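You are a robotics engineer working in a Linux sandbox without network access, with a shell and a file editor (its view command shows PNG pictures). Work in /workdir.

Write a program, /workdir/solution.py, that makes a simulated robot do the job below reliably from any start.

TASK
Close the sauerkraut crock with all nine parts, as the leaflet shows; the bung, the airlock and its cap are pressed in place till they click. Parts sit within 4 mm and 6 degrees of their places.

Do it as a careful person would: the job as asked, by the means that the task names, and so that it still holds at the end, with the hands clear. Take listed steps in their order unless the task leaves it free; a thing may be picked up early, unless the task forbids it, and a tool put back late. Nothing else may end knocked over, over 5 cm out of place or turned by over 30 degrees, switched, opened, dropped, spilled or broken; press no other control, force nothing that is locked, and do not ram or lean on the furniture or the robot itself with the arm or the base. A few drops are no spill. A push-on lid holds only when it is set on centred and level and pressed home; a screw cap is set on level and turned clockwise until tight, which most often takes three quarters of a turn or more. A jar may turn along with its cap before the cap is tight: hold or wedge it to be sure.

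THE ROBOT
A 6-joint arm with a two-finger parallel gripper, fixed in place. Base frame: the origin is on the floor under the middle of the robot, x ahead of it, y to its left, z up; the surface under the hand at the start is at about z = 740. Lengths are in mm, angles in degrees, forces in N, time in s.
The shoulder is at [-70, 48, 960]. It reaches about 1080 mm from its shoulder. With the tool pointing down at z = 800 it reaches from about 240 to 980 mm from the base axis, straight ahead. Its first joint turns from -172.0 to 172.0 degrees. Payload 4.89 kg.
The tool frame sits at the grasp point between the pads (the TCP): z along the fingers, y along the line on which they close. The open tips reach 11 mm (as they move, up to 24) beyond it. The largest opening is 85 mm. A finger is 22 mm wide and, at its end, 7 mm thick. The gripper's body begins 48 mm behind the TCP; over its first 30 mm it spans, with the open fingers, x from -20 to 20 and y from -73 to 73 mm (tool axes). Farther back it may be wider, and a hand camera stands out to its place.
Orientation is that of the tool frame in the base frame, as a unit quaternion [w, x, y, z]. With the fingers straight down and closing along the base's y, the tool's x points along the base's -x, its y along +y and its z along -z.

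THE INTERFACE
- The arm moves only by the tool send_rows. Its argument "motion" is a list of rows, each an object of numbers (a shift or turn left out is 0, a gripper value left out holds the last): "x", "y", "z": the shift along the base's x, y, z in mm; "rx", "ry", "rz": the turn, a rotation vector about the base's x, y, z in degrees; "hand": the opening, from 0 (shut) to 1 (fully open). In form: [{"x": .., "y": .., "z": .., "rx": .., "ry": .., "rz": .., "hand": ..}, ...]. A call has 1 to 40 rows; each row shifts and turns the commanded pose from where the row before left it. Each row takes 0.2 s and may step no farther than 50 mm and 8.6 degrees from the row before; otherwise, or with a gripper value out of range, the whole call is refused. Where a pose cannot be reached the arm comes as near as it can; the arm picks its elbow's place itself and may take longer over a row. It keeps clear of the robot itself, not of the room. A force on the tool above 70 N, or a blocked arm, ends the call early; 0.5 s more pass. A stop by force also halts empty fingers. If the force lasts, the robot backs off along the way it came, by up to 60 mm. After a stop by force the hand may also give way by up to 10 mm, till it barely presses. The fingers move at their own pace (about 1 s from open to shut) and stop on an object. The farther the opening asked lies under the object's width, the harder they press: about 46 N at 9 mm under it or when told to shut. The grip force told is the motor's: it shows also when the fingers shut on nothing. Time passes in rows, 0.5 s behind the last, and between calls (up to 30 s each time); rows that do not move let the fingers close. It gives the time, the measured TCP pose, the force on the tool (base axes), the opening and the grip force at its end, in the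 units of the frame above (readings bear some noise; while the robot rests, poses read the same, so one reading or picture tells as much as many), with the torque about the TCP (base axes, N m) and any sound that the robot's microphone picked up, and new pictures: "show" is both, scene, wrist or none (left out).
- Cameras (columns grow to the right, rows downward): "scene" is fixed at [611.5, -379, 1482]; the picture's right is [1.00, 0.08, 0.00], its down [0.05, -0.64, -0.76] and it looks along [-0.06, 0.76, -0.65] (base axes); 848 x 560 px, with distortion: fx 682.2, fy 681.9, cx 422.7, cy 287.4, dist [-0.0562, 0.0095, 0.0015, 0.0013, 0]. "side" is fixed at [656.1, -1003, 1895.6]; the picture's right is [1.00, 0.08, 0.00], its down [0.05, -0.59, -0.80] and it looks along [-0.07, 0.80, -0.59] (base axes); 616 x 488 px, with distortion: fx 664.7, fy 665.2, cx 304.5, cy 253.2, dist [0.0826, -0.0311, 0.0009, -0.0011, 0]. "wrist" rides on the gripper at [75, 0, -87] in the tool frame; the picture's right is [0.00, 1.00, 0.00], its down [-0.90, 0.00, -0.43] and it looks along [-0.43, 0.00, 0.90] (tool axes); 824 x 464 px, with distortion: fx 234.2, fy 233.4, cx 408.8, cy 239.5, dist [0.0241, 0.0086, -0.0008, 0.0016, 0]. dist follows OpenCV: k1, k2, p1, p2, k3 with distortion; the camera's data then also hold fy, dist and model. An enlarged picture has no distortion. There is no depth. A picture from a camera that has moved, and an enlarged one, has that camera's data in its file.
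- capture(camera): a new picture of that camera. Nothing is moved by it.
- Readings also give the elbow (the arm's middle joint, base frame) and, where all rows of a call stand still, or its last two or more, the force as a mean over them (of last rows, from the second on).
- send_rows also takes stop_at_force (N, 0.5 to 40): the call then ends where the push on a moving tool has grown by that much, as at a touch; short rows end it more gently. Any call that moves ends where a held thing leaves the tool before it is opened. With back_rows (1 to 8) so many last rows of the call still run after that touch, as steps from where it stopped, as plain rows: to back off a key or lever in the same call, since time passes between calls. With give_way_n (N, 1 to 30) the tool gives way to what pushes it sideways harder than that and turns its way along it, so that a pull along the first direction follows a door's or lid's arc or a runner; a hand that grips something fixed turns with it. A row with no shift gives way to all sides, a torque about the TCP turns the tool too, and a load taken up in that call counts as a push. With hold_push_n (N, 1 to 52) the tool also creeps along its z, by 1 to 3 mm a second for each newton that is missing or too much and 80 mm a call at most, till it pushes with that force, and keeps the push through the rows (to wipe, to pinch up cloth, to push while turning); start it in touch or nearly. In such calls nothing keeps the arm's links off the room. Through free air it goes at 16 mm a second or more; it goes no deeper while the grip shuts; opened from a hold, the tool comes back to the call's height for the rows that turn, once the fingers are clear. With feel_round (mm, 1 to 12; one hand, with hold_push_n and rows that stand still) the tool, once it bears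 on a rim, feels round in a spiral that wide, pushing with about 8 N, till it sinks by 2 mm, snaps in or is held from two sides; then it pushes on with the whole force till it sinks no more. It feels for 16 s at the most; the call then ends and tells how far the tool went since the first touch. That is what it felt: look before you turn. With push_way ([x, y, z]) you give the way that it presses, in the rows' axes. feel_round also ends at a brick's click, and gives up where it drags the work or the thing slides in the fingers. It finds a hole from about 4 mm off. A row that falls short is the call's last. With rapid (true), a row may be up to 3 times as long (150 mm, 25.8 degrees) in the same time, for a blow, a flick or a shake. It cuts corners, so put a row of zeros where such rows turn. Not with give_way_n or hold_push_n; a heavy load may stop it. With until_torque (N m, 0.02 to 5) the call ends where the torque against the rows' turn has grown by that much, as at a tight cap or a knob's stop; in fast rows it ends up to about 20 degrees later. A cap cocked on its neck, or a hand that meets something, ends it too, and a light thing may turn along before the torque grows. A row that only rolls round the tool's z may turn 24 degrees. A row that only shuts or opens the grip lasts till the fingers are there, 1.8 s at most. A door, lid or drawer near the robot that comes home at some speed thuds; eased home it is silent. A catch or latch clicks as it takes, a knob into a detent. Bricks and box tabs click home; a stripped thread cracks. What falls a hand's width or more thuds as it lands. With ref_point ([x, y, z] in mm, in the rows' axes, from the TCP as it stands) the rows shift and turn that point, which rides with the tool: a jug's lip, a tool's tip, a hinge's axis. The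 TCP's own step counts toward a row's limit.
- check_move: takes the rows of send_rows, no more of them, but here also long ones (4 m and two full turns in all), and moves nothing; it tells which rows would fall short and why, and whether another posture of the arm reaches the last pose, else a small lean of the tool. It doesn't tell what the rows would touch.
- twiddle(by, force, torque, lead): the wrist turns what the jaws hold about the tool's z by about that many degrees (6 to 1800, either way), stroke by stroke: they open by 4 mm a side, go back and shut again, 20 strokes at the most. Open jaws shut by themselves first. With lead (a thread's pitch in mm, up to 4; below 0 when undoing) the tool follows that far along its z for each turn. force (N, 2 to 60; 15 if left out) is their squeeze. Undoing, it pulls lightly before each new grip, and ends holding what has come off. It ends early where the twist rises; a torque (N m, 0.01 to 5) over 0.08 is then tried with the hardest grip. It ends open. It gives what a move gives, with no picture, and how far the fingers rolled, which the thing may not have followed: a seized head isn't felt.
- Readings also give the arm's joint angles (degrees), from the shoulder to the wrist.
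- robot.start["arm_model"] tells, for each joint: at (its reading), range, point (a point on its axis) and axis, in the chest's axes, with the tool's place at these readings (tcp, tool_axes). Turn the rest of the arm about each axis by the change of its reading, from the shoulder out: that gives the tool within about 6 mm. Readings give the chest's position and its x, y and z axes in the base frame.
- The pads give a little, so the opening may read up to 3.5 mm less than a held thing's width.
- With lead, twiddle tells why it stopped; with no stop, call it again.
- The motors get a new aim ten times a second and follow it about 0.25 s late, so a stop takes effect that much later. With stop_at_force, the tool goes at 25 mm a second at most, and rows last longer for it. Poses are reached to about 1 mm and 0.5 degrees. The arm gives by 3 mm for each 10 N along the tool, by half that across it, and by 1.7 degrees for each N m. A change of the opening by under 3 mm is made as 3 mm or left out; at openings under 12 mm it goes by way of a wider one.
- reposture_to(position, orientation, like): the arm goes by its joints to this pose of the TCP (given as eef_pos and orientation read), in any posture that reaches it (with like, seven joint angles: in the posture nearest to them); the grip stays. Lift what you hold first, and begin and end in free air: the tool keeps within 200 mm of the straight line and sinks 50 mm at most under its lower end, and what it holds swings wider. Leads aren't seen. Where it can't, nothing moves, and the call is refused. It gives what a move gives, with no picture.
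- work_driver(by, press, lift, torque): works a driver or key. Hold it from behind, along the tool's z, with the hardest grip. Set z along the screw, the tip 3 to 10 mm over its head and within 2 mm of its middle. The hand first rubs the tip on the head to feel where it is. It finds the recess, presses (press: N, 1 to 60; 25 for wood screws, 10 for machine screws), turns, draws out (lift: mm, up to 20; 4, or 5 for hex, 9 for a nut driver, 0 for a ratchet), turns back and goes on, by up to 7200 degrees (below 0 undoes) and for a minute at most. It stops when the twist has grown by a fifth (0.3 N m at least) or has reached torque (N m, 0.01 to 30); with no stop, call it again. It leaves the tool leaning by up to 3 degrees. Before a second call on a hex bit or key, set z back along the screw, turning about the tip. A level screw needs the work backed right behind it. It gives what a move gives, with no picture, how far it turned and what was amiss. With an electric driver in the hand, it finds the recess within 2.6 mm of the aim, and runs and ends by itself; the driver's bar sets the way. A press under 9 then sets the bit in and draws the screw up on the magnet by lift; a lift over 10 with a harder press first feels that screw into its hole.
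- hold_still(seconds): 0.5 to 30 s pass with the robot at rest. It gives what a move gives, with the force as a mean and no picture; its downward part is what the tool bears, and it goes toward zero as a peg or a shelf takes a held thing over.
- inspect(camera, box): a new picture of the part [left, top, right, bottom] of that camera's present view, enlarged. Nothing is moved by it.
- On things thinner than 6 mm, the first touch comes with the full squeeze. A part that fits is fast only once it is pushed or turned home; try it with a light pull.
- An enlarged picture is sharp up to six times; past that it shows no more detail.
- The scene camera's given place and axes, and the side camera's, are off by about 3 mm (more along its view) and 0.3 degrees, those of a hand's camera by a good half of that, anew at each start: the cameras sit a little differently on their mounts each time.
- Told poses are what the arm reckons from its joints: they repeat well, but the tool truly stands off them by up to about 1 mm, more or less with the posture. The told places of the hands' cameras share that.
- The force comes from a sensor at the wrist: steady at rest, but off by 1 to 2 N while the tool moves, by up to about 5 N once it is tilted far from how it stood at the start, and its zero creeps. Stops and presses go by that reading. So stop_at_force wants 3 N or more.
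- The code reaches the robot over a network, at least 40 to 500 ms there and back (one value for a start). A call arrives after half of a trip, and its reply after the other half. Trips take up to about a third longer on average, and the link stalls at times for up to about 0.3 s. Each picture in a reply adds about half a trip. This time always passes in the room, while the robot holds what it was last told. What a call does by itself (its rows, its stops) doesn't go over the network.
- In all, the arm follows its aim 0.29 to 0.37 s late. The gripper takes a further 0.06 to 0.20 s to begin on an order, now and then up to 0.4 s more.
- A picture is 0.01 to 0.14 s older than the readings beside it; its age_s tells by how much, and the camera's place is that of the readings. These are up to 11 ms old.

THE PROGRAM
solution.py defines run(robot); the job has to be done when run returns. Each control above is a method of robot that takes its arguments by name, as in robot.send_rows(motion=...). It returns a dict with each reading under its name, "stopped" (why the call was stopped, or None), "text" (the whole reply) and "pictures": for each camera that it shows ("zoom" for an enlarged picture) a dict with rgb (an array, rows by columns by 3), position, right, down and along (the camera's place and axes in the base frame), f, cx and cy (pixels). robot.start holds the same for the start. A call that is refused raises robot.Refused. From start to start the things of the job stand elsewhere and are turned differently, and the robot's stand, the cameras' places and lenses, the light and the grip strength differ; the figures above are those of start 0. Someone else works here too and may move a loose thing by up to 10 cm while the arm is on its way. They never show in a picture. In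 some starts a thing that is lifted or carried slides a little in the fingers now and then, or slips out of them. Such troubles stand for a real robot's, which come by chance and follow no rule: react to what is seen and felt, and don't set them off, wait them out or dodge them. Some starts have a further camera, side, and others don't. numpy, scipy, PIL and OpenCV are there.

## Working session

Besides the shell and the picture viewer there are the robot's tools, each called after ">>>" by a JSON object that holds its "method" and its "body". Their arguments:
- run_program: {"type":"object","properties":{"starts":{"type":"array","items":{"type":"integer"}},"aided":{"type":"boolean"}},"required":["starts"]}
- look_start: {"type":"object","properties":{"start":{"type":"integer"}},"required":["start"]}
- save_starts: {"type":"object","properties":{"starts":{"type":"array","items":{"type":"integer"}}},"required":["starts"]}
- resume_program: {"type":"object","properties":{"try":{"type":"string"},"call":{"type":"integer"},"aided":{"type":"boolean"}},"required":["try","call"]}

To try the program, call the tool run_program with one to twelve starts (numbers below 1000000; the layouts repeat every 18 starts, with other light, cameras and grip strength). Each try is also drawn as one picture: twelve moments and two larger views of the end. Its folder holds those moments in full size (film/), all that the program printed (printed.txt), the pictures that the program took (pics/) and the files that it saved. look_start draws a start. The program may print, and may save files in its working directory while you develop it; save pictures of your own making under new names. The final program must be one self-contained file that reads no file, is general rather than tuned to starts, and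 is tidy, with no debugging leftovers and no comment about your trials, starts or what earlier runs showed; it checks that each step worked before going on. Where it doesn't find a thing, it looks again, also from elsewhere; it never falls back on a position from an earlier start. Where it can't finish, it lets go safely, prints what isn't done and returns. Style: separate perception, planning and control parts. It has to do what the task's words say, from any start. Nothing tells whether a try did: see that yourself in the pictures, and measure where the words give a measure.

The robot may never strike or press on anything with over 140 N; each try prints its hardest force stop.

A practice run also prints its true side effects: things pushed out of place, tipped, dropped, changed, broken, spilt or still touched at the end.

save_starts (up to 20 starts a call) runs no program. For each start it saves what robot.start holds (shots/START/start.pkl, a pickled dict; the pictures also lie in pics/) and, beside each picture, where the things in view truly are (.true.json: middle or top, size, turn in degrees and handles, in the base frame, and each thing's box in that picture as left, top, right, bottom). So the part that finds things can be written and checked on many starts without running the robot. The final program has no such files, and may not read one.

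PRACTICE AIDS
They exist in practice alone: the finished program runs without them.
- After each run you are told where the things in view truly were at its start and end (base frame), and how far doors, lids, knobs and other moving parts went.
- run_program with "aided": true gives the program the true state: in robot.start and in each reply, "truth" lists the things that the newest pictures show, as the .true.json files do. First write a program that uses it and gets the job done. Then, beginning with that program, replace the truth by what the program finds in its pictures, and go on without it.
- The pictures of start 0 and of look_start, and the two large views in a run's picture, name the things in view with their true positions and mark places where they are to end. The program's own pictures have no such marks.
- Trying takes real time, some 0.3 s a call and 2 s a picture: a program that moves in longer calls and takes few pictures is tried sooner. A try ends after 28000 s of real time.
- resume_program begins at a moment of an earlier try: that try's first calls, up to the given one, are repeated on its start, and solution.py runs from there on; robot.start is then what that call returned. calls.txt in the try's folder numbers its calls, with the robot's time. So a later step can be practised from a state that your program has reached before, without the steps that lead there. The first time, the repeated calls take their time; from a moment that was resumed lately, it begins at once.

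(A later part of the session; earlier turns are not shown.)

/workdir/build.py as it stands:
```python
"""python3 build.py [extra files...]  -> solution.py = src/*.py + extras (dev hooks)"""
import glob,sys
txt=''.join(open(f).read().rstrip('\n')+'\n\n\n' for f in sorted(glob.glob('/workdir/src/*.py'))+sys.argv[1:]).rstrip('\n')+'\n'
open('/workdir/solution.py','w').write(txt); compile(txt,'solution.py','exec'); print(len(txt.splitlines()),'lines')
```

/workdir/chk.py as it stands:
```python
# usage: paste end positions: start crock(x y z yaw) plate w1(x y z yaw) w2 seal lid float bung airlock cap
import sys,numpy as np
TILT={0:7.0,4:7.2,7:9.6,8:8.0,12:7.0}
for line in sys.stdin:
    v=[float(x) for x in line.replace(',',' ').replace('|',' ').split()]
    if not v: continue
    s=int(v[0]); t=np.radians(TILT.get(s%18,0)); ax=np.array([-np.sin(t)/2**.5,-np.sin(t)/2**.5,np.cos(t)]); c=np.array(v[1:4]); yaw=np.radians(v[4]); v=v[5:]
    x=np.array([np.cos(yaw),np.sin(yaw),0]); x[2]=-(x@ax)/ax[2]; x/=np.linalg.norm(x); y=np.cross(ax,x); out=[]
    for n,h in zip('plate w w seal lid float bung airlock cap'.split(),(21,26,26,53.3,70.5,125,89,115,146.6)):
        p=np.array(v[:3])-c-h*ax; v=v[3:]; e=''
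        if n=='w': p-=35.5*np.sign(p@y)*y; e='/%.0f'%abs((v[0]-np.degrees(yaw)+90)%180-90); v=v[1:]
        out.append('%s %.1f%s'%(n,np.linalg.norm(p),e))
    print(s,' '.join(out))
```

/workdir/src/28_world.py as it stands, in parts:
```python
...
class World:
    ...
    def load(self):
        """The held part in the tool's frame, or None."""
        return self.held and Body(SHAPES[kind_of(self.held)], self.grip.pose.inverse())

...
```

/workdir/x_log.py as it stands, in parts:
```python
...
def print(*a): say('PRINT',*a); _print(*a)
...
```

View /workdir/runs/060_start125/film.png

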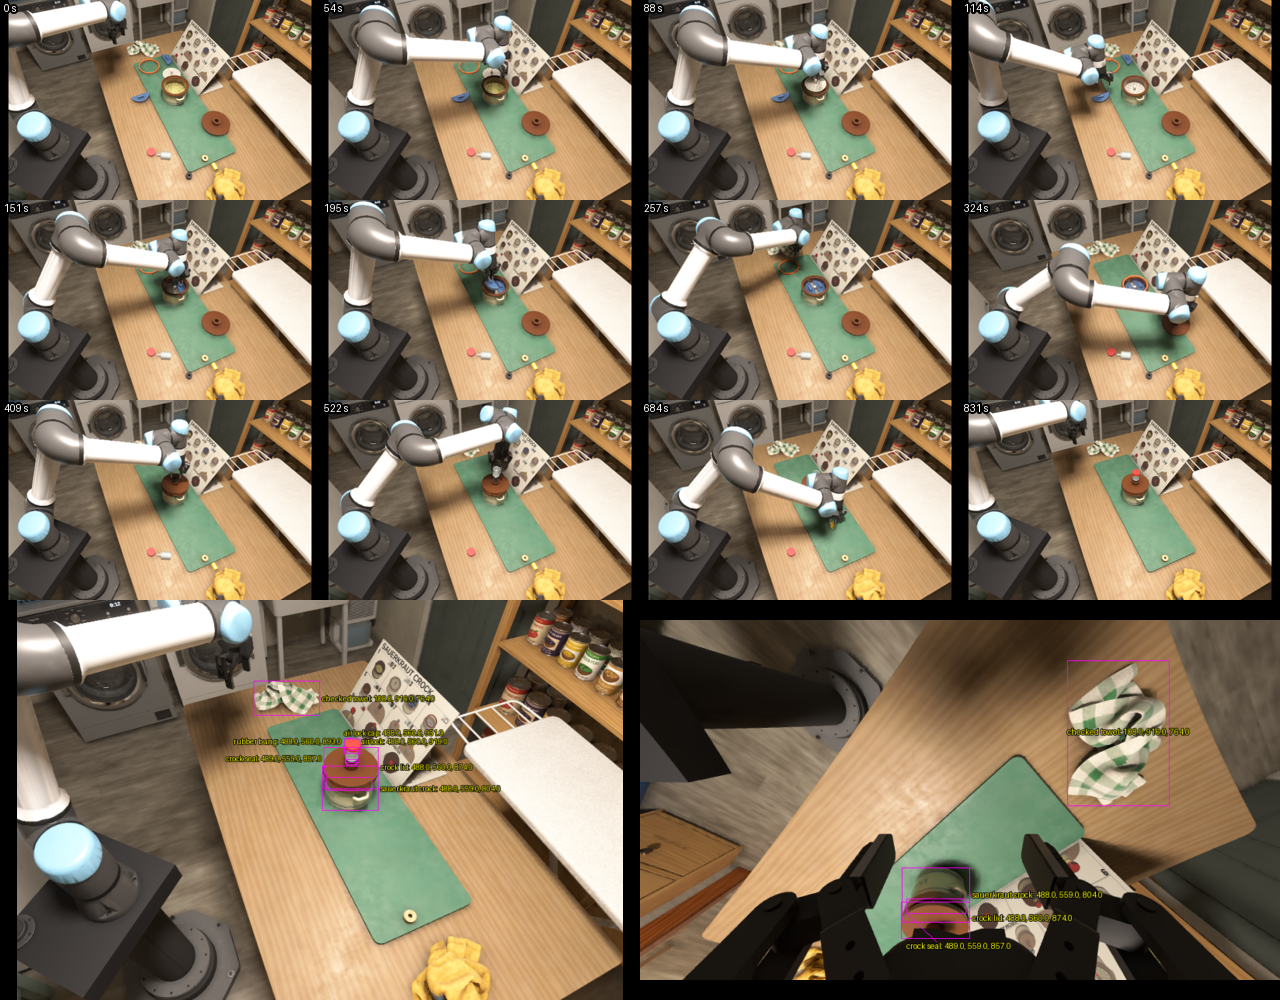

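>>> {"method": "run_program", "body": {"starts": [127,128,129,131,132,135,152,156]}}

```text
start 127: the program ran to its end; ended at 821 s after 401 calls; force stops 0; side effects: none; picture: runs/061_start127/film.png
truly, at the start (base frame, mm): sauerkraut crock middle [523.0, 523.0, 804.0], turned -45.0 degrees; press plate middle [444.0, 699.0, 770.0], turned -45.0 degrees; half-moon weight middle [379.0, 481.0, 769.0], turned -55.0 degrees; half-moon weight middle [366.0, 826.0, 769.0], turned -45.0 degrees; crock seal middle [218.0, 653.0, 757.0], turned -122.0 degrees; crock lid middle [775.0, 468.0, 770.0], turned -126.0 degrees; airlock float middle [597.0, 219.0, 757.0], turned 94.0 degrees; rubber bung middle [768.0, 153.0, 764.0], turned 113.0 degrees; airlock middle [683.0, 219.0, 770.0], turned -139.0 degrees; airlock cap middle [637.0, 265.0, 758.0], turned 166.0 degrees; green work board middle [544.0, 502.0, 754.0], turned -45.0 degrees
truly, at the end (base frame, mm): sauerkraut crock middle [523.0, 523.0, 804.0], turned -45.0 degrees; press plate middle [524.0, 524.0, 825.0], turned -68.0 degrees; half-moon weight middle [549.0, 549.0, 830.0], turned -44.0 degrees; half-moon weight middle [499.0, 498.0, 830.0], turned 135.0 degrees; crock seal middle [524.0, 523.0, 857.0], turned -106.0 degrees; crock lid middle [524.0, 523.0, 874.0], turned -123.0 degrees; airlock float middle [524.0, 523.0, 929.0], turned 56.0 degrees; rubber bung middle [524.0, 523.0, 893.0], turned -124.0 degrees; airlock middle [524.0, 523.0, 919.0], turned 118.0 degrees; airlock cap middle [524.0, 523.0, 951.0], turned 170.0 degrees; green work board middle [544.0, 502.0, 754.0], turned -45.0 degrees
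bung: the fingers didn't close on it as they should
float: stopped in row 11: the held thing left the tool; the commanded pose is now the measured one
The crock is closed.

start 128: the program ran to its end; ended at 856 s after 394 calls; force stops 0; side effects: none; picture: runs/061_start128/film.png
truly, at the start (base frame, mm): sauerkraut crock middle [417.0, 559.0, 804.0], turned -45.0 degrees; press plate middle [338.0, 734.0, 770.0], turned -45.0 degrees; half-moon weight middle [265.0, 446.0, 763.0], turned 29.0 degrees; half-moon weight middle [260.0, 861.0, 769.0], turned -45.0 degrees; crock seal middle [166.0, 746.0, 757.0], turned -45.0 degrees; crock lid middle [691.0, 431.0, 770.0], turned -106.0 degrees; airlock float middle [483.0, 243.0, 757.0], turned 15.0 degrees; rubber bung middle [661.0, 149.0, 754.0], turned -139.0 degrees; airlock middle [568.0, 345.0, 770.0], turned -66.0 degrees; airlock cap middle [594.0, 188.0, 758.0], turned 20.0 degrees; green work board middle [438.0, 537.0, 754.0], turned -45.0 degrees; yellow t-shirt middle [818.0, 116.0, 772.0], its own corners (two of the hem, then the upper outer ends) [[878.0, 63.0, 741.0], [821.0, 108.0, 741.0], [853.0, 220.0, 741.0], [803.0, 23.0, 741.0]], the middle of its top edge [775.0, 191.0, 745.0], 20% lying open
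truly, at the end (base frame, mm): sauerkraut crock middle [417.0, 559.0, 804.0], turned -45.0 degrees; press plate middle [417.0, 559.0, 825.0], turned -24.0 degrees; half-moon weight middle [391.0, 536.0, 830.0], turned 135.0 degrees; half-moon weight middle [441.0, 585.0, 830.0], turned -44.0 degrees; crock seal middle [418.0, 559.0, 857.0], turned -46.0 degrees; crock lid middle [420.0, 557.0, 874.0], turned -99.0 degrees; airlock float middle [420.0, 558.0, 929.0], turned 42.0 degrees; rubber bung middle [420.0, 557.0, 893.0], turned 67.0 degrees; airlock middle [420.0, 557.0, 919.0], turned -106.0 degrees; airlock cap middle [420.0, 557.0, 951.0], turned 81.0 degrees; green work board middle [438.0, 537.0, 754.0], turned -45.0 degrees; yellow t-shirt middle [818.0, 116.0, 772.0], its own corners (two of the hem, then the upper outer ends) [[878.0, 63.0, 741.0], [821.0, 108.0, 741.0], [853.0, 220.0, 741.0], [803.0, 23.0, 741.0]], the middle of its top edge [775.0, 191.0, 745.0], 20% lying open
weight 1: it doesn't go in
airlock: stopped in row 11: the held thing left the tool; the commanded pose is now the measured one
The crock is closed.

start 129: the program ran to its end; ended at 778 s after 357 calls; force stops 0; side effects: none; picture: runs/061_start129/film.png
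truly, at the start (base frame, mm): sauerkraut crock middle [597.0, 550.0, 804.0], turned 87.0 degrees; press plate middle [515.0, 769.0, 770.0], turned -45.0 degrees; half-moon weight middle [363.0, 550.0, 762.0], turned -134.0 degrees; half-moon weight middle [437.0, 897.0, 769.0], turned -45.0 degrees; crock seal middle [343.0, 781.0, 757.0], turned -45.0 degrees; crock lid middle [896.0, 373.0, 770.0], turned -68.0 degrees; airlock float middle [687.0, 391.0, 769.0], turned -106.0 degrees; rubber bung middle [820.0, 262.0, 764.0], turned 139.0 degrees; airlock middle [763.0, 126.0, 758.0], turned 67.0 degrees; airlock cap middle [622.0, 303.0, 746.0], turned 33.0 degrees
truly, at the end (base frame, mm): sauerkraut crock middle [596.0, 550.0, 804.0], turned 87.0 degrees; press plate middle [596.0, 551.0, 825.0], turned -53.0 degrees; half-moon weight middle [632.0, 549.0, 830.0], turned -92.0 degrees; half-moon weight middle [561.0, 552.0, 830.0], turned 87.0 degrees; crock seal middle [597.0, 551.0, 857.0], turned -161.0 degrees; crock lid middle [596.0, 550.0, 874.0], turned 3.0 degrees; airlock float middle [597.0, 551.0, 929.0], turned -75.0 degrees; rubber bung middle [596.0, 550.0, 893.0], turned 156.0 degrees; airlock middle [596.0, 550.0, 919.0], turned 130.0 degrees; airlock cap middle [596.0, 550.0, 951.0], turned 111.0 degrees
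The crock is closed.

start 131: the program ran to its end; ended at 739 s after 354 calls; force stops 0; side effects: none; picture: runs/061_start131/film.png
truly, at the start (base frame, mm): sauerkraut crock middle [531.0, 473.0, 804.0], turned -29.0 degrees; press plate middle [479.0, 734.0, 770.0], turned -45.0 degrees; half-moon weight middle [384.0, 617.0, 769.0], turned -45.0 degrees; half-moon weight middle [401.0, 861.0, 769.0], turned -45.0 degrees; crock seal middle [307.0, 746.0, 757.0], turned -45.0 degrees; crock lid middle [871.0, 449.0, 770.0], turned -16.0 degrees; airlock float middle [667.0, 191.0, 757.0], turned -13.0 degrees; rubber bung middle [644.0, 255.0, 752.0], turned -147.0 degrees; airlock middle [707.0, 350.0, 770.0], turned 5.0 degrees; airlock cap middle [616.0, 111.0, 746.0], turned 23.0 degrees
truly, at the end (base frame, mm): sauerkraut crock middle [531.0, 473.0, 804.0], turned -29.0 degrees; press plate middle [531.0, 472.0, 825.0], turned -40.0 degrees; half-moon weight middle [547.0, 504.0, 830.0], turned -30.0 degrees; half-moon weight middle [514.0, 442.0, 830.0], turned 150.0 degrees; crock seal middle [531.0, 472.0, 857.0], turned -42.0 degrees; crock lid middle [530.0, 471.0, 874.0], turned 179.0 degrees; airlock float middle [531.0, 471.0, 929.0], turned 21.0 degrees; rubber bung middle [530.0, 471.0, 893.0], turned -96.0 degrees; airlock middle [530.0, 471.0, 919.0], turned 91.0 degrees; airlock cap middle [530.0, 471.0, 951.0], turned 66.0 degrees
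The crock is closed.

start 132: the program ran to its end; ended at 727 s after 357 calls; force stops 0; side effects: none; picture: runs/061_start132/film.png
truly, at the start (base frame, mm): sauerkraut crock middle [558.0, 443.0, 804.0], turned -45.0 degrees; press plate middle [479.0, 663.0, 770.0], turned -45.0 degrees; half-moon weight middle [486.0, 282.0, 761.0], turned 98.0 degrees; half-moon weight middle [401.0, 791.0, 769.0], turned -45.0 degrees; crock seal middle [307.0, 675.0, 757.0], turned -45.0 degrees; crock lid middle [891.0, 379.0, 768.0], turned -54.0 degrees; airlock float middle [696.0, 311.0, 769.0], turned 86.0 degrees; rubber bung middle [651.0, 279.0, 764.0], turned -97.0 degrees; airlock middle [528.0, 209.0, 758.0], turned -5.0 degrees; airlock cap middle [675.0, 46.0, 746.0], turned -3.0 degrees; green work board middle [580.0, 467.0, 754.0], turned -45.0 degrees
truly, at the end (base frame, mm): sauerkraut crock middle [558.0, 443.0, 804.0], turned -45.0 degrees; press plate middle [559.0, 444.0, 825.0], turned -30.0 degrees; half-moon weight middle [533.0, 419.0, 830.0], turned 135.0 degrees; half-moon weight middle [583.0, 469.0, 830.0], turned -44.0 degrees; crock seal middle [558.0, 443.0, 857.0], turned -39.0 degrees; crock lid middle [559.0, 443.0, 874.0], turned 157.0 degrees; airlock float middle [558.0, 443.0, 929.0], turned 128.0 degrees; rubber bung middle [559.0, 443.0, 893.0], turned -44.0 degrees; airlock middle [559.0, 443.0, 919.0], turned 56.0 degrees; airlock cap middle [559.0, 443.0, 951.0], turned -2.0 degrees; green work board middle [580.0, 467.0, 754.0], turned -45.0 degrees
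The crock is closed.

start 135: the program ran to its end; ended at 758 s after 385 calls; force stops 0; side effects: none; picture: runs/061_start135/film.png
truly, at the start (base frame, mm): sauerkraut crock middle [639.0, 424.0, 804.0], turned -139.0 degrees; press plate middle [550.0, 734.0, 770.0], turned -45.0 degrees; half-moon weight middle [441.0, 540.0, 768.0], turned -125.0 degrees; half-moon weight middle [472.0, 861.0, 769.0], turned -45.0 degrees; crock seal middle [378.0, 746.0, 757.0], turned -45.0 degrees; crock lid middle [815.0, 539.0, 770.0], turned -45.0 degrees; airlock float middle [832.0, 133.0, 757.0], turned 147.0 degrees; rubber bung middle [706.0, 237.0, 752.0], turned 97.0 degrees; airlock middle [867.0, 183.0, 770.0], turned -118.0 degrees; airlock cap middle [780.0, 195.0, 754.0], turned 162.0 degrees
truly, at the end (base frame, mm): sauerkraut crock middle [639.0, 424.0, 804.0], turned -139.0 degrees; press plate middle [639.0, 424.0, 825.0], turned -29.0 degrees; half-moon weight middle [662.0, 397.0, 830.0], turned -138.0 degrees; half-moon weight middle [615.0, 450.0, 830.0], turned 42.0 degrees; crock seal middle [639.0, 424.0, 857.0], turned -74.0 degrees; crock lid middle [639.0, 424.0, 874.0], turned -99.0 degrees; airlock float middle [640.0, 424.0, 929.0], turned -129.0 degrees; rubber bung middle [639.0, 424.0, 893.0], turned 110.0 degrees; airlock middle [639.0, 424.0, 919.0], turned -169.0 degrees; airlock cap middle [639.0, 424.0, 951.0], turned -166.0 degrees
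weight 1: stopped in row 5: the held thing left the tool; the commanded pose is now the measured one
lid: it has been moved
The crock is closed.

start 152: the program ran to its end; ended at 840 s after 359 calls; force stops 0; side effects: none; picture: runs/061_start152/film.png
truly, at the start (base frame, mm): sauerkraut crock middle [505.0, 315.0, 802.0], turned 35.0 degrees; press plate middle [515.0, 628.0, 770.0], turned -45.0 degrees; half-moon weight middle [357.0, 419.0, 762.0], turned 28.0 degrees; half-moon weight middle [437.0, 755.0, 769.0], turned -45.0 degrees; crock seal middle [343.0, 640.0, 757.0], turned -45.0 degrees; crock lid middle [846.0, 357.0, 770.0], turned -16.0 degrees; airlock float middle [898.0, 101.0, 757.0], turned -44.0 degrees; rubber bung middle [681.0, 223.0, 764.0], turned -18.0 degrees; airlock middle [867.0, 58.0, 758.0], turned -33.0 degrees; airlock cap middle [643.0, 78.0, 746.0], turned -170.0 degrees
truly, at the end (base frame, mm): sauerkraut crock middle [504.0, 314.0, 801.0], turned 35.0 degrees; press plate middle [500.0, 311.0, 822.0], turned -41.0 degrees; half-moon weight middle [478.0, 340.0, 828.0], turned 36.0 degrees; half-moon weight middle [520.0, 282.0, 826.0], turned -144.0 degrees; crock seal middle [499.0, 309.0, 854.0], turned -109.0 degrees; crock lid middle [498.0, 307.0, 871.0], turned -29.0 degrees; airlock float middle [491.0, 300.0, 925.0], turned 11.0 degrees; rubber bung middle [496.0, 305.0, 890.0], turned 94.0 degrees; airlock middle [494.0, 302.0, 916.0], turned 32.0 degrees; airlock cap middle [490.0, 299.0, 947.0], turned -166.0 degrees
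The crock is closed.

start 156: the program ran to its end; ended at 715 s after 354 calls; force stops 0; side effects: none; picture: runs/061_start156/film.png
truly, at the start (base frame, mm): sauerkraut crock middle [585.0, 292.0, 801.0], turned 116.0 degrees; press plate middle [550.0, 663.0, 770.0], turned -45.0 degrees; half-moon weight middle [463.0, 425.0, 765.0], turned -153.0 degrees; half-moon weight middle [472.0, 791.0, 769.0], turned -45.0 degrees; crock seal middle [301.0, 613.0, 757.0], turned 142.0 degrees; crock lid middle [853.0, 393.0, 770.0], turned -133.0 degrees; airlock float middle [903.0, 95.0, 750.0], turned -134.0 degrees; rubber bung middle [742.0, 122.0, 752.0], turned -132.0 degrees; airlock middle [868.0, 196.0, 770.0], turned -34.0 degrees; airlock cap middle [812.0, 94.0, 754.0], turned -78.0 degrees; checked towel middle [250.0, 845.0, 764.0], its own corners [[117.0, 833.0, 745.0], [228.0, 831.0, 741.0], [328.0, 934.0, 741.0], [351.0, 792.0, 742.0]], 16% lying open
truly, at the end (base frame, mm): sauerkraut crock middle [585.0, 292.0, 801.0], turned 116.0 degrees; press plate middle [581.0, 289.0, 821.0], turned -46.0 degrees; half-moon weight middle [549.0, 273.0, 822.0], turned 116.0 degrees; half-moon weight middle [613.0, 302.0, 830.0], turned -64.0 degrees; crock seal middle [580.0, 286.0, 854.0], turned 67.0 degrees; crock lid middle [579.0, 285.0, 871.0], turned -84.0 degrees; airlock float middle [573.0, 278.0, 924.0], turned 57.0 degrees; rubber bung middle [578.0, 284.0, 889.0], turned -67.0 degrees; airlock middle [576.0, 281.0, 915.0], turned 55.0 degrees; airlock cap middle [573.0, 279.0, 947.0], turned -4.0 degrees; checked towel middle [250.0, 845.0, 764.0], its own corners [[117.0, 833.0, 745.0], [228.0, 831.0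, 741.0], [328.0, 934.0, 741.0], [351.0, 792.0, 742.0]], 16% lying open
float: it isn't in its seat
The crock is closed.
```

```bash
cd /workdir && python3 chk.py <<'E'
127 523 523 804 -45 | 524 524 825 | 549 549 830 -44 | 499 498 830 135 | 524 523 857 | 524 523 874 | 524 523 929 | 524 523 893 | 524 523 919 | 524 523 951
128 417 559 804 -45 | 417 559 825 | 391 536 830 135 | 441 585 830 -44 | 418 559 857 | 420 557 874 | 420 558 929 | 420 557 893 | 420 557 919 | 420 557 951
129 596 550 804 87 | 596 551 825 | 632 549 830 -92 | 561 552 830 87 | 597 551 857 | 596 550 874 | 597 551 929 | 596 550 893 | 596 550 919 | 596 550 951
131 531 473 804 -29 | 531 472 825 | 547 504 830 -30 | 514 442 830 150 | 531 472 857 | 530 471 874 | 531 471 929 | 530 471 893 | 530 471 919 | 530 471 951
132 558 443 804 -45 | 559 444 825 | 533 419 830 135 | 583 469 830 -44 | 558 443 857 | 559 443 874 | 558 443 929 | 559 443 893 | 559 443 919 | 559 443 951
135 639 424 804 -139 | 639 424 825 | 662 397 830 -138 | 615 450 830 42 | 639 424 857 | 639 424 874 | 640 424 929 | 639 424 893 | 639 424 919 | 639 424 951
152 504 314 801 35 | 500 311 822 | 478 340 828 36 | 520 282 826 -144 | 499 309 854 | 498 307 871 | 491 300 925 | 496 305 890 | 494 302 916 | 490 299 947
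156 585 292 801 116 | 581 289 821 | 549 273 822 116 | 613 302 830 -64 | 580 286 854 | 579 285 871 | 573 278 924 | 578 284 889 | 576 281 915 | 573 279 947
E
ls runs/061_start128 runs/061_start128/pics | head -20; ls runs/061_start128/pics | wc -l; grep -h "=> lid" runs/0{41,51,58}_*/log.txt | tr '\n' ' '
```

```text
127 plate 1.4 w 1.3/1 w 1.1/0 seal 1.0 lid 1.1 float 1.0 bung 1.0 airlock 1.0 cap 1.1
128 plate 0.0 w 2.3/0 w 1.4/1 seal 1.0 lid 3.6 float 3.2 bung 3.6 airlock 3.6 cap 3.6
129 plate 1.0 w 1.0/1 w 0.5/0 seal 1.4 lid 0.5 float 1.4 bung 0.0 airlock 0.0 cap 0.4
131 plate 1.0 w 1.2/1 w 0.2/1 seal 1.0 lid 2.3 float 2.0 bung 2.2 airlock 2.2 cap 2.3
132 plate 1.4 w 1.1/0 w 0.9/1 seal 0.3 lid 1.1 float 0.0 bung 1.0 airlock 1.0 cap 1.1
135 plate 0.0 w 0.4/1 w 1.1/1 seal 0.3 lid 0.5 float 1.0 bung 0.0 airlock 0.0 cap 0.4
152 plate 2.2 w 3.0/1 w 1.9/1 seal 0.4 lid 1.0 float 1.8 bung 1.2 airlock 1.9 cap 1.1
156 plate 2.6 w 2.6/0 w 3.5/0 seal 1.5 lid 0.9 float 3.6 bung 0.8 airlock 1.4 cap 0.9
runs/061_start128:
calls.txt
film
film.png
pics
printed.txt
solution.py

runs/061_start128/pics:
000_scene.json
000_scene.png
000_side.json
000_side.png
000_wrist.json
000_wrist.png
001_zoom.json
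001_zoom.png
003_zoom.json
003_zoom.png
005_zoom.json
236
   => lid True [0.4 1.  0.4]    => lid True [0.6 0.1 0.4]    => lid True [1.7 1.4 0.4]    => lid True [1.5 0.3 0.5]    => lid True [0.3 0.1 0.6]    => lid True [0.4 0.4 0.6]    => lid True [ 1.2 -0.8  0.4]    => lid True [0.7 0.1 0.7]    => lid True [0.3 0.7 0.3]    => lid True [0.4 0.1 0.6]    => lid True [0.5 0.3 0.1]    => lid True [1.4 0.3 0.1]    => lid True [1.  0.4 0.2]    => lid True [0.4 0.1 0.5]    => lid True [ 2.  -0.6  0.8]    => lid True [0.5 0.2 0.4]    => lid True [0.8 0.3 0.2]    => lid True [1.7 1.2 0.7]    => lid True [0.6 0.4 0.6]    => lid True [0.4 0.  0.4]    => lid True [1.6 0.7 0.3] 
```

```bash
cd /workdir && cp solution.py final_b20a.py && cp -r src src_final1 && python3 build.py x_log.py
```

```text
2481 lines
```

>>> {"method": "run_program", "body": {"starts": [156,151,152,148,144,128], "aided": true}}

```text
start 156: the program ran to its end; ended at 687 s after 341 calls; force stops 0; side effects: none; picture: runs/062_start156/film.png
truly, at the start (base frame, mm): sauerkraut crock middle [585.0, 292.0, 801.0], turned 116.0 degrees; press plate middle [550.0, 663.0, 770.0], turned -45.0 degrees; half-moon weight middle [463.0, 425.0, 765.0], turned -153.0 degrees; half-moon weight middle [472.0, 791.0, 769.0], turned -45.0 degrees; crock seal middle [301.0, 613.0, 757.0], turned 142.0 degrees; crock lid middle [853.0, 393.0, 770.0], turned -133.0 degrees; airlock float middle [903.0, 95.0, 750.0], turned -134.0 degrees; rubber bung middle [742.0, 122.0, 752.0], turned -132.0 degrees; airlock middle [868.0, 196.0, 770.0], turned -34.0 degrees; airlock cap middle [812.0, 94.0, 754.0], turned -78.0 degrees; checked towel middle [250.0, 845.0, 764.0], its own corners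 [[117.0, 833.0, 745.0], [228.0, 831.0, 741.0], [328.0, 934.0, 741.0], [351.0, 792.0, 742.0]], 16% lying open
truly, at the end (base frame, mm): sauerkraut crock middle [585.0, 292.0, 801.0], turned 116.0 degrees; press plate middle [581.0, 288.0, 821.0], turned -77.0 degrees; half-moon weight middle [548.0, 273.0, 822.0], turned 115.0 degrees; half-moon weight middle [613.0, 301.0, 830.0], turned -64.0 degrees; crock seal middle [580.0, 286.0, 854.0], turned 67.0 degrees; crock lid middle [578.0, 284.0, 870.0], turned -73.0 degrees; airlock float middle [573.0, 278.0, 924.0], turned 53.0 degrees; rubber bung middle [577.0, 283.0, 889.0], turned -71.0 degrees; airlock middle [575.0, 281.0, 915.0], turned 54.0 degrees; airlock cap middle [572.0, 278.0, 946.0], turned -31.0 degrees; checked towel middle [250.0, 845.0, 764.0], its own corners [[117.0, 833.0, 745.0], [228.0, 831.0, 741.0], [328.0, 934.0, 741.0], [351.0, 792.0, 742.0]], 16% lying open
The crock is closed.

start 151: the program ran to its end; ended at 683 s after 351 calls; force stops 1, the hardest at 70 N; side effects: none; picture: runs/062_start151/film.png
truly, at the start (base frame, mm): sauerkraut crock middle [446.0, 391.0, 803.0], turned 131.0 degrees; press plate middle [539.0, 567.0, 770.0], turned 69.0 degrees; half-moon weight middle [346.0, 581.0, 769.0], turned 46.0 degrees; half-moon weight middle [331.0, 861.0, 769.0], turned -45.0 degrees; crock seal middle [237.0, 746.0, 757.0], turned -45.0 degrees; crock lid middle [803.0, 421.0, 770.0], turned -70.0 degrees; airlock float middle [605.0, 200.0, 757.0], turned -175.0 degrees; rubber bung middle [631.0, 261.0, 764.0], turned 116.0 degrees; airlock middle [657.0, 355.0, 770.0], turned 150.0 degrees; airlock cap middle [492.0, 221.0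, 746.0], turned -55.0 degrees; yellow t-shirt middle [889.0, 116.0, 772.0], its own corners (two of the hem, then the upper outer ends) [[948.0, 63.0, 741.0], [891.0, 108.0, 741.0], [924.0, 220.0, 741.0], [874.0, 23.0, 741.0]], the middle of its top edge [846.0, 191.0, 745.0], 20% lying open
truly, at the end (base frame, mm): sauerkraut crock middle [444.0, 389.0, 803.0], turned 131.0 degrees; press plate middle [440.0, 385.0, 823.0], turned 95.0 degrees; half-moon weight middle [466.0, 408.0, 834.0], turned -49.0 degrees; half-moon weight middle [414.0, 362.0, 822.0], turned 132.0 degrees; crock seal middle [438.0, 384.0, 856.0], turned -77.0 degrees; crock lid middle [436.0, 381.0, 872.0], turned -60.0 degrees; airlock float middle [427.0, 373.0, 926.0], turned 180.0 degrees; rubber bung middle [433.0, 379.0, 891.0], turned -117.0 degrees; airlock middle [430.0, 376.0, 916.0], turned -11.0 degrees; airlock cap middle [427.0, 373.0, 948.0], turned -16.0 degrees; yellow t-shirt middle [889.0, 116.0, 772.0], its own corners (two of the hem, then the upper outer ends) [[948.0, 63.0, 741.0], [891.0, 108.0, 741.0], [924.0, 220.0, 741.0], [874.0, 23.0, 741.0]], the middle of its top edge [846.0, 191.0, 745.0], 20% lying open
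The crock is closed.

start 152: the program ran to its end; ended at 816 s after 349 calls; force stops 0; side effects: none; picture: runs/062_start152/film.png
truly, at the start (base frame, mm): sauerkraut crock middle [505.0, 315.0, 802.0], turned 35.0 degrees; press plate middle [515.0, 628.0, 770.0], turned -45.0 degrees; half-moon weight middle [357.0, 419.0, 762.0], turned 28.0 degrees; half-moon weight middle [437.0, 755.0, 769.0], turned -45.0 degrees; crock seal middle [343.0, 640.0, 757.0], turned -45.0 degrees; crock lid middle [846.0, 357.0, 770.0], turned -16.0 degrees; airlock float middle [898.0, 101.0, 757.0], turned -44.0 degrees; rubber bung middle [681.0, 223.0, 764.0], turned -18.0 degrees; airlock middle [867.0, 58.0, 758.0], turned -33.0 degrees; airlock cap middle [643.0, 78.0, 746.0], turned -170.0 degrees
truly, at the end (base frame, mm): sauerkraut crock middle [503.0, 313.0, 801.0], turned 36.0 degrees; press plate middle [500.0, 310.0, 822.0], turned -38.0 degrees; half-moon weight middle [477.0, 335.0, 827.0], turned 38.0 degrees; half-moon weight middle [522.0, 281.0, 826.0], turned -143.0 degrees; crock seal middle [499.0, 309.0, 854.0], turned -18.0 degrees; crock lid middle [498.0, 306.0, 871.0], turned -14.0 degrees; airlock float middle [491.0, 299.0, 925.0], turned -2.0 degrees; rubber bung middle [496.0, 304.0, 890.0], turned 9.0 degrees; airlock middle [493.0, 302.0, 915.0], turned 33.0 degrees; airlock cap middle [490.0, 298.0, 947.0], turned -159.0 degrees
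The crock is closed.

start 148: the program ran to its end; ended at 848 s after 425 calls; force stops 0; side effects: none; picture: runs/062_start148/film.png
truly, at the start (base frame, mm): sauerkraut crock middle [459.0, 271.0, 800.0], turned 58.0 degrees; press plate middle [556.0, 476.0, 770.0], turned 68.0 degrees; half-moon weight middle [375.0, 450.0, 769.0], turned 130.0 degrees; half-moon weight middle [402.0, 720.0, 769.0], turned -45.0 degrees; crock seal middle [308.0, 605.0, 757.0], turned -45.0 degrees; crock lid middle [762.0, 342.0, 770.0], turned 167.0 degrees; airlock float middle [672.0, 214.0, 769.0], turned -109.0 degrees; rubber bung middle [706.0, 33.0, 752.0], turned 41.0 degrees; airlock middle [688.0, 101.0, 770.0], turned -88.0 degrees; airlock cap middle [791.0, 44.0, 758.0], turned 72.0 degrees
truly, at the end (base frame, mm): sauerkraut crock middle [459.0, 271.0, 800.0], turned 58.0 degrees; press plate middle [456.0, 267.0, 821.0], turned 47.0 degrees; half-moon weight middle [425.0, 287.0, 825.0], turned 59.0 degrees; half-moon weight middle [485.0, 250.0, 827.0], turned -121.0 degrees; crock seal middle [454.0, 267.0, 853.0], turned -127.0 degrees; crock lid middle [452.0, 264.0, 870.0], turned -157.0 degrees; airlock float middle [448.0, 258.0, 924.0], turned -85.0 degrees; rubber bung middle [451.0, 263.0, 888.0], turned 10.0 degrees; airlock middle [448.0, 260.0, 914.0], turned -44.0 degrees; airlock cap middle [446.0, 258.0, 946.0], turned 69.0 degrees
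weight 1: it sits badly
weight 2: the fingers didn't close on it as they should
bung: the fingers met something
airlock: it isn't where it was; looking again
airlock: it isn't where it was; looking again
The crock is closed.

start 144: the program ran to its end; ended at 856 s after 381 calls; force stops 0; side effects: none; picture: runs/062_start144/film.png
truly, at the start (base frame, mm): sauerkraut crock middle [521.0, 354.0, 800.0], turned -143.0 degrees; press plate middle [515.0, 699.0, 770.0], turned -45.0 degrees; half-moon weight middle [603.0, 550.0, 769.0], turned -11.0 degrees; half-moon weight middle [392.0, 814.0, 769.0], turned 80.0 degrees; crock seal middle [348.0, 595.0, 757.0], turned -172.0 degrees; crock lid middle [948.0, 344.0, 770.0], turned -25.0 degrees; airlock float middle [658.0, 289.0, 769.0], turned -153.0 degrees; rubber bung middle [852.0, 128.0, 752.0], turned -116.0 degrees; airlock middle [702.0, 332.0, 770.0], turned 140.0 degrees; airlock cap middle [740.0, 153.0, 752.0], turned -73.0 degrees
truly, at the end (base frame, mm): sauerkraut crock middle [520.0, 353.0, 800.0], turned -143.0 degrees; press plate middle [516.0, 350.0, 821.0], turned -67.0 degrees; half-moon weight middle [538.0, 320.0, 825.0], turned -144.0 degrees; half-moon weight middle [496.0, 377.0, 827.0], turned 37.0 degrees; crock seal middle [516.0, 348.0, 853.0], turned -171.0 degrees; crock lid middle [514.0, 345.0, 870.0], turned -77.0 degrees; airlock float middle [509.0, 340.0, 924.0], turned -136.0 degrees; rubber bung middle [512.0, 344.0, 889.0], turned -124.0 degrees; airlock middle [510.0, 341.0, 914.0], turned 67.0 degrees; airlock cap middle [507.0, 339.0, 946.0], turned -38.0 degrees
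weight 1: the fingers didn't close on it as they should
The crock is closed.

start 128: the program ran to its end; ended at 740 s after 359 calls; force stops 0; side effects: none; picture: runs/062_start128/film.png
truly, at the start (base frame, mm): sauerkraut crock middle [417.0, 559.0, 804.0], turned -45.0 degrees; press plate middle [338.0, 734.0, 770.0], turned -45.0 degrees; half-moon weight middle [265.0, 446.0, 763.0], turned 29.0 degrees; half-moon weight middle [260.0, 861.0, 769.0], turned -45.0 degrees; crock seal middle [166.0, 746.0, 757.0], turned -45.0 degrees; crock lid middle [691.0, 431.0, 770.0], turned -106.0 degrees; airlock float middle [483.0, 243.0, 757.0], turned 15.0 degrees; rubber bung middle [661.0, 149.0, 754.0], turned -139.0 degrees; airlock middle [568.0, 345.0, 770.0], turned -66.0 degrees; airlock cap middle [594.0, 188.0, 758.0], turned 20.0 degrees; green work board middle [438.0, 537.0, 754.0], turned -45.0 degrees; yellow t-shirt middle [818.0, 116.0, 772.0], its own corners (two of the hem, then the upper outer ends) [[878.0, 63.0, 741.0], [821.0, 108.0, 741.0], [853.0, 220.0, 741.0], [803.0, 23.0, 741.0]], the middle of its top edge [775.0, 191.0, 745.0], 20% lying open
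truly, at the end (base frame, mm): sauerkraut crock middle [417.0, 559.0, 804.0], turned -45.0 degrees; press plate middle [416.0, 559.0, 825.0], turned -20.0 degrees; half-moon weight middle [393.0, 533.0, 830.0], turned 136.0 degrees; half-moon weight middle [441.0, 584.0, 830.0], turned -45.0 degrees; crock seal middle [417.0, 559.0, 857.0], turned -94.0 degrees; crock lid middle [418.0, 558.0, 874.0], turned -80.0 degrees; airlock float middle [417.0, 558.0, 929.0], turned 42.0 degrees; rubber bung middle [418.0, 558.0, 893.0], turned 96.0 degrees; airlock middle [418.0, 558.0, 919.0], turned 21.0 degrees; airlock cap middle [418.0, 558.0, 951.0], turned 80.0 degrees; green work board middle [438.0, 537.0, 754.0], turned -45.0 degrees; yellow t-shirt middle [818.0, 116.0, 772.0], its own corners (two of the hem, then the upper outer ends) [[878.0, 63.0, 741.0], [821.0, 108.0, 741.0], [853.0, 220.0, 741.0], [803.0, 23.0, 741.0]], the middle of its top edge [775.0, 191.0, 745.0], 20% lying open
The crock is closed.
```

```bash
cd /workdir && export OMP_NUM_THREADS=1 && python3 - <<'E'
import pickle
L=pickle.load(open('runs/062_start156/log.pkl','rb'))
T=[v for v in L['views'] if v['truth']]
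print(len(T)); t=T[-3]['truth']; print(type(t)); 
for x in (t if isinstance(t,list) else t['things'])[:4]: print({k:v for k,v in x.items() if k not in('box',)})
E
```

```text
101
<class 'list'>
{'name': 'sauerkraut crock', 'centre': [585.0, 292.0, 801.0], 'size': [188.0, 160.0, 104.0], 'yaw': 116.0, 'tilt': 7, 'foot_top_z': [736.0, 865.0]}
{'name': 'press plate', 'centre': [581.0, 289.0, 821.0], 'size': [123.0, 123.0, 36.0], 'yaw': -77.0, 'tilt': 7, 'foot_top_z': [793.0, 850.0]}
{'name': 'half-moon weight', 'centre': [549.0, 273.0, 822.0], 'size': [120.0, 51.0, 34.0], 'yaw': 115.0, 'tilt': 7, 'foot_top_z': [800.0, 844.0]}
{'name': 'half-moon weight', 'centre': [614.0, 302.0, 830.0], 'size': [120.0, 51.0, 34.0], 'yaw': -64.0, 'tilt': 7, 'foot_top_z': [808.0, 853.0]}
```

```bash
cd /workdir && cat > t32.py <<'E'
# downhill offset (mm) of the plate and the weights from their places, over time
import pickle,glob,sys,numpy as np,re
TILT={0:7.0,4:7.2,7:9.6,8:8.0,12:7.0}
d=np.array([-1,-1,0])/2**.5
for r in sorted(glob.glob(f'runs/{sys.argv[1]}_*')):
    s=int(r.split('start')[1])
    if s%18 not in TILT: continue
    t=np.radians(TILT[s%18]); ax=d*np.sin(t)+[0,0,np.cos(t)]
    L=pickle.load(open(r+'/log.pkl','rb')); times=[float(l.split()[1]) for l in open(r+'/calls.txt') if l.strip()]
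    rows=[]
    for v in L['views']:
        if not v['truth']: continue
        g=lambda n:[np.array(x['centre']) for x in v['truth'] if x['name']==n]
        c=g('sauerkraut crock')
        if not c: continue
        c=c[0]; yaw=np.radians([x['yaw'] for x in v['truth'] if x['name']=='sauerkraut crock'][0])
        x=np.array([np.cos(yaw),np.sin(yaw),0]); x[2]=-(x@ax)/ax[2]; x/=np.linalg.norm(x); y=np.cross(ax,x)
        e=[np.nan]*4
        for p in g('press plate'):
            if np.linalg.norm(p-c-21*ax)<8: e[0]=(p-c-21*ax)@d
        for p in g('half-moon weight'):
            q=p-c-26*ax; sg=np.sign(q@y); q=q-35.5*sg*y
            if np.linalg.norm(q)<9: e[1 if sg>0 else 2]=q@d
        e[3]=c@d
        rows.append([times[v['call']-1]]+e)
    rows=np.array(rows); rows[:,4]-=rows[0,4]
    print(s,'tilt',TILT[s%18],' t: plate w+ w- crock')
    out=[]
    for a in range(60,900,80):
        m=rows[(rows[:,0]>=a)&(rows[:,0]<a+80)]
        if len(m): out.append('%d: '%m[:,0].mean()+' '.join('%.1f'%np.nanmean(m[:,i]) if np.isfinite(m[:,i]).any() else '-' for i in (1,2,3,4)))
    print('   '+' | '.join(out))
    print('   ',[(m[1],m[2],'%.0f'%times[int(m[3])-1]) for m in re.finditer(r'^(secure|press_home) (\w+ ?\d?) ?\[call (\d+)',open(r+'/log.txt').read(),re.M) if m[1]=='press_home' or m[2].strip() in('plate','weight 1','weight 2','lid')])
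E
python3 t32.py 062
```

```text
144 tilt 7.0  t: plate w+ w- crock
   100: -0.4 - - 0.0 | 174: -0.4 -1.7 - 0.0 | 267: -0.4 -1.7 -1.8 0.0 | 343: 0.3 -1.5 -1.8 0.0 | 416: 0.3 -0.8 -1.7 0.0 | 534: 1.7 1.2 0.3 0.7 | 568: 1.7 1.0 0.3 0.9 | 675: 2.4 1.2 1.0 1.4 | 735: 2.4 1.2 1.0 1.4 | 824: 2.4 2.3 1.5 1.4
    [('secure', 'plate ', '130'), ('secure', 'weight 1', '219'), ('secure', 'weight 2', '272'), ('secure', 'weight 1', '288'), ('secure', 'lid ', '394'), ('press_home', 'bung ', '454'), ('press_home', 'airlock ', '612'), ('press_home', 'cap ', '780')]
148 tilt 7.2  t: plate w+ w- crock
   92: -1.9 - - 0.0 | 181: -1.9 - -3.6 0.0 | 260: -1.9 -3.3 -3.2 0.0 | 329: -1.9 -3.3 -3.2 0.0 | 419: -1.9 -2.6 -3.2 0.0 | 483: -1.6 -2.3 -2.5 0.0 | 584: 0.9 -0.5 -0.3 0.0 | 676: 1.4 0.7 0.7 0.0 | 738: 1.6 0.9 1.1 0.0 | 815: 2.3 1.6 1.1 0.0
    [('secure', 'plate ', '110'), ('secure', 'weight 1', '162'), ('secure', 'weight 1', '213'), ('secure', 'weight 2', '289'), ('secure', 'weight 1', '302'), ('secure', 'lid ', '386'), ('press_home', 'bung ', '494'), ('press_home', 'airlock ', '632'), ('press_home', 'cap ', '792')]
151 tilt 9.6  t: plate w+ w- crock
   92: -1.4 - - 0.0 | 170: -1.7 - -3.4 0.5 | 249: -1.4 -2.5 -3.4 0.7 | 328: -1.4 -2.4 -2.7 0.8 | 448: 0.7 1.1 0.2 1.4 | 489: 1.8 1.1 0.9 1.4 | 582: 2.9 2.5 3.0 1.4 | 645: 2.6 2.0 2.5 1.9
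    [('secure', 'plate ', '106'), ('secure', 'weight 1', '163'), ('secure', 'weight 2', '221'), ('secure', 'weight 1', '232'), ('secure', 'lid ', '315'), ('press_home', 'bung ', '368'), ('press_home', 'airlock ', '505'), ('press_home', 'cap ', '637')]
152 tilt 8.0  t: plate w+ w- crock
   99: -2.2 - - 0.0 | 181: -2.2 - -2.6 0.0 | 262: -2.2 -1.8 -2.6 0.0 | 347: -1.5 1.8 -2.7 1.4 | 407: -0.9 2.7 -2.3 1.4 | 502: -0.1 3.9 -1.3 2.1 | 564: 0.6 5.4 -0.6 2.1 | 657: -0.1 4.7 0.1 2.8 | 722: 0.0 4.7 0.1 2.8 | 805: 1.3 4.7 0.1 2.8
    [('secure', 'plate ', '131'), ('secure', 'weight 1', '191'), ('secure', 'weight 2', '247'), ('secure', 'weight 1', '264'), ('secure', 'lid ', '368'), ('press_home', 'bung ', '430'), ('press_home', 'airlock ', '564'), ('press_home', 'cap ', '758')]
156 tilt 7.0  t: plate w+ w- crock
   96: -1.9 - - 0.0 | 187: -1.9 -2.5 -2.4 0.0 | 257: -1.9 -2.5 -2.2 0.0 | 320: -1.7 -2.2 -1.5 0.0 | 417: -0.4 0.3 0.4 0.0 | 514: 1.9 1.3 1.8 0.0 | 580: 2.4 1.8 2.5 0.0 | 653: 2.7 2.8 3.3 0.0
    [('secure', 'plate ', '105'), ('secure', 'weight 1', '153'), ('secure', 'weight 2', '202'), ('secure', 'weight 1', '215'), ('secure', 'lid ', '298'), ('press_home', 'bung ', '347'), ('press_home', 'airlock ', '470'), ('press_home', 'cap ', '628')]
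```

```bash
cd /workdir; n=$(grep -n "^put seal" runs/062_start152/log.txt | head -1 | cut -d: -f1); sed -n "$n,+22p" runs/062_start152/log.txt | cut -c1-180; n=$(grep -n "^put lid" runs/062_start152/log.txt | head -1 | cut -d: -f1); sed -n "$n,+16p" runs/062_start152/log.txt | cut -c1-180; python3 - <<'E'
import pickle
r='runs/062_start152'; L=pickle.load(open(r+'/log.pkl','rb')); times=[float(l.split()[1]) for l in open(r+'/calls.txt') if l.strip()]
last=None
for v in L['views']:
    if v['truth'] and 235<times[v['call']-1]<440:
        s=[(x['name'][:5],x['centre'],x['yaw']) for x in v['truth'] if x['name'] in('half-moon weight','sauerkraut crock')]
        if s!=last and len(s)==3: print(v['call'],times[v['call']-1],s); last=s
E
```

```text
put seal [call 125, cpu 139]
line_up seal [call 125, cpu 139]
   #126 t297.7 rows 17 [ 179.4 -317.5   66. ]   -> [545.  256.9 909.2] F [ 0.8 -0.5 -1. ] w 7.70 45.10  
see_at_seat seal [call 126, cpu 140]
  fit55 fit_body other v [51, 52] 0.61 [0.58, 0.65] mid [504.6 315.2 801.5] tilt 7.9 yaw 35.2 moved [ 0.   0.2 -0.1] 0.2deg
  fit56 fit_body seal v [51, 52] 0.53 [0.51, 0.56] mid [497.1 306.3 883.4] tilt 8.0 yaw -133.3 moved [ 0.5 -0.3 -0.8] 0.4deg
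   #129 t301.5 rows 4 [  1.1   2.4 -16.8]   -> [546.1 258.8 892.2] F [ 1.5 -0.1 -0.6] w 7.70 44.90  
   #130 t303.1 rows 3 [0.  0.4 0.1]   -> [546.5 259.8 892.2] F [ 0.9  0.1 -0.8] w 7.70 44.50  
   #131 t304.8 rows 3 [-0.3 -0.3  0.1]   -> [546.5 259.8 892.3] F [ 0.9  0.2 -0.7] w 7.70 44.80  
   #132 t306.4 rows 3 [-0.3 -0.3  0.1]   -> [546.2 258.6 893.1] F [ 0.9  0.2 -0.8] w 7.70 44.50  
   #133 t310.3 rows 19 [  1.7   2.5 -18.5]  {'stop_at_force': 4} -> [547.1 259.5 880.4] F [ 1.1 -0.7 -0.3] w 8.00 29.50 TOUCH 
   #134 t311.9 rows 2 [0. 0. 0.] hand 17.5  -> [547.2 260.2 880.4] F [1.  0.2 0. ] w 17.70 0.00  
   #135 t313.7 rows 4 [-1.7 -1.7 17.8]   -> [545.7 258.4 899.1] F [ 0.3  0.2 -0.8] w 17.70 0.10  
   #136 t315.8 rows 5 [-4.6 -4.3 45.8]   -> [540.8 253.9 944.8] F [ 0.5 -0.3 -0.9] w 17.70 0.00  
   #137 t318.2 rows 2 [0. 0. 0.] hand 85.0  -> [540.8 253.9 944.7] F [ 0.7 -0.2 -1.1] w 85.20 0.10  
secure seal [call 137, cpu 140]
see_at_seat seal [call 137, cpu 140]
  fit57 fit_body other v [53, 54] 0.66 [0.64, 0.67] mid [503.2 313.8 801.4] tilt 7.9 yaw 35.0 moved [-1.3 -1.4 -0.1] 0.2deg
  fit58 fit_body seal v [53, 54] 0.60 [0.59, 0.62] mid [498.7 309.5 854.9] tilt 8.0 yaw -133.4 moved [-0.8  0.4  0.4] 0.4deg
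  fit59 fit_body seal v [53, 54] 0.61 [0.59, 0.63] mid [498.7 309.4 854.9] tilt 7.9 yaw -133.4 moved [ 0. -0.  0.] 0.2deg
   => seal True [1.2 0.2 0.2]
install lid [call 139, cpu 141]
fetch lid [call 139, cpu 141]
put lid [call 152, cpu 143]
line_up lid [call 152, cpu 143]
   #153 t351.6 rows 18 [-357.3  -56.7   74. ]   -> [489.  299.2 926.6] F [ 1.1 -0.3 -6. ] w 42.30 51.50  
see_at_seat lid [call 153, cpu 143]
  fit62 fit_body other v [59, 60] 0.62 [0.62] mid [503.7 313.4 804.8] tilt 8.2 yaw 35.1 moved [ 0.8 -0.  -0.2] 0.3deg
  fit63 fit_body lid v [59, 60] 0.73 [0.74, 0.71] mid [491.2 301.2 904.6] tilt 7.9 yaw 122.4 moved [-0.2  0.   0.8] 0.3deg
   #156 t355.2 rows 4 [  3.8   3.3 -19. ]   -> [493.2 302.5 907.8] F [ 1.  -1.2 -5.8] w 42.30 51.20  
   #157 t356.8 rows 3 [-0.3 -0.  -0.2]   -> [492.7 302.6 907.2] F [ 0.7 -1.  -6.1] w 42.30 51.60  
   #158 t361.2 rows 21 [  3.6   3.5 -20. ]  {'stop_at_force': 4} -> [495.3 305.4 893.7] F [ 1.2 -1.1 -5.2] w 42.30 51.30 TOUCH 
   #159 t362.8 rows 2 [0. 0. 0.] hand 53.0  -> [495.3 305.4 893.9] F [ 1.  -0.9 -1.1] w 53.20 0.10  
   #160 t364.4 rows 3 [-3.1 -3.2 17.4]   -> [492.9 302.4 910.5] F [ 1.  -0.3 -0.8] w 53.20 0.00  
   #161 t366.5 rows 5 [-9.  -9.  48.5]   -> [483.6 292.6 959.4] F [ 0.6 -0.7 -0.9] w 53.20 0.00  
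   #162 t368.5 rows 2 [0. 0. 0.] hand 85.0  -> [483.6 292.6 959.3] F [ 0.9 -0.6 -1.1] w 85.20 0.10  
secure lid [call 162, cpu 144]
see_at_seat lid [call 162, cpu 144]
  fit64 fit_body other v [61, 62] 0.80 [0.9, 0.71] mid [503.4 312.7 805. ] tilt 8.1 yaw 35.1 moved [-0.3 -0.7  0.2] 0.0deg
  fit65 fit_body lid v [61, 62] 0.76 [0.74, 0.79] mid [497.7 307.1 870.9] tilt 7.8 yaw 122.3 moved [ 0.2 -0.2 -0.8] 0.3deg
104 247.4 [('sauer', [505.0, 315.0, 802.0], 35.0), ('half-', [483.0, 343.0, 828.0], 36.0), ('half-', [525.0, 285.0, 827.0], -144.0)]
138 318.7 [('sauer', [504.0, 314.0, 801.0], 36.0), ('half-', [480.0, 338.0, 828.0], 37.0), ('half-', [525.0, 284.0, 827.0], -143.0)]
179 400.0 [('sauer', [504.0, 314.0, 801.0], 36.0), ('half-', [480.0, 337.0, 828.0], 38.0), ('half-', [525.0, 284.0, 827.0], -143.0)]
180 400.7 [('sauer', [504.0, 314.0, 801.0], 36.0), ('half-', [480.0, 337.0, 828.0], 38.0), ('half-', [524.0, 284.0, 827.0], -143.0)]
194 428.8 [('sauer', [504.0, 314.0, 801.0], 36.0), ('half-', [479.0, 337.0, 827.0], 38.0), ('half-', [524.0, 284.0, 827.0], -143.0)]
```

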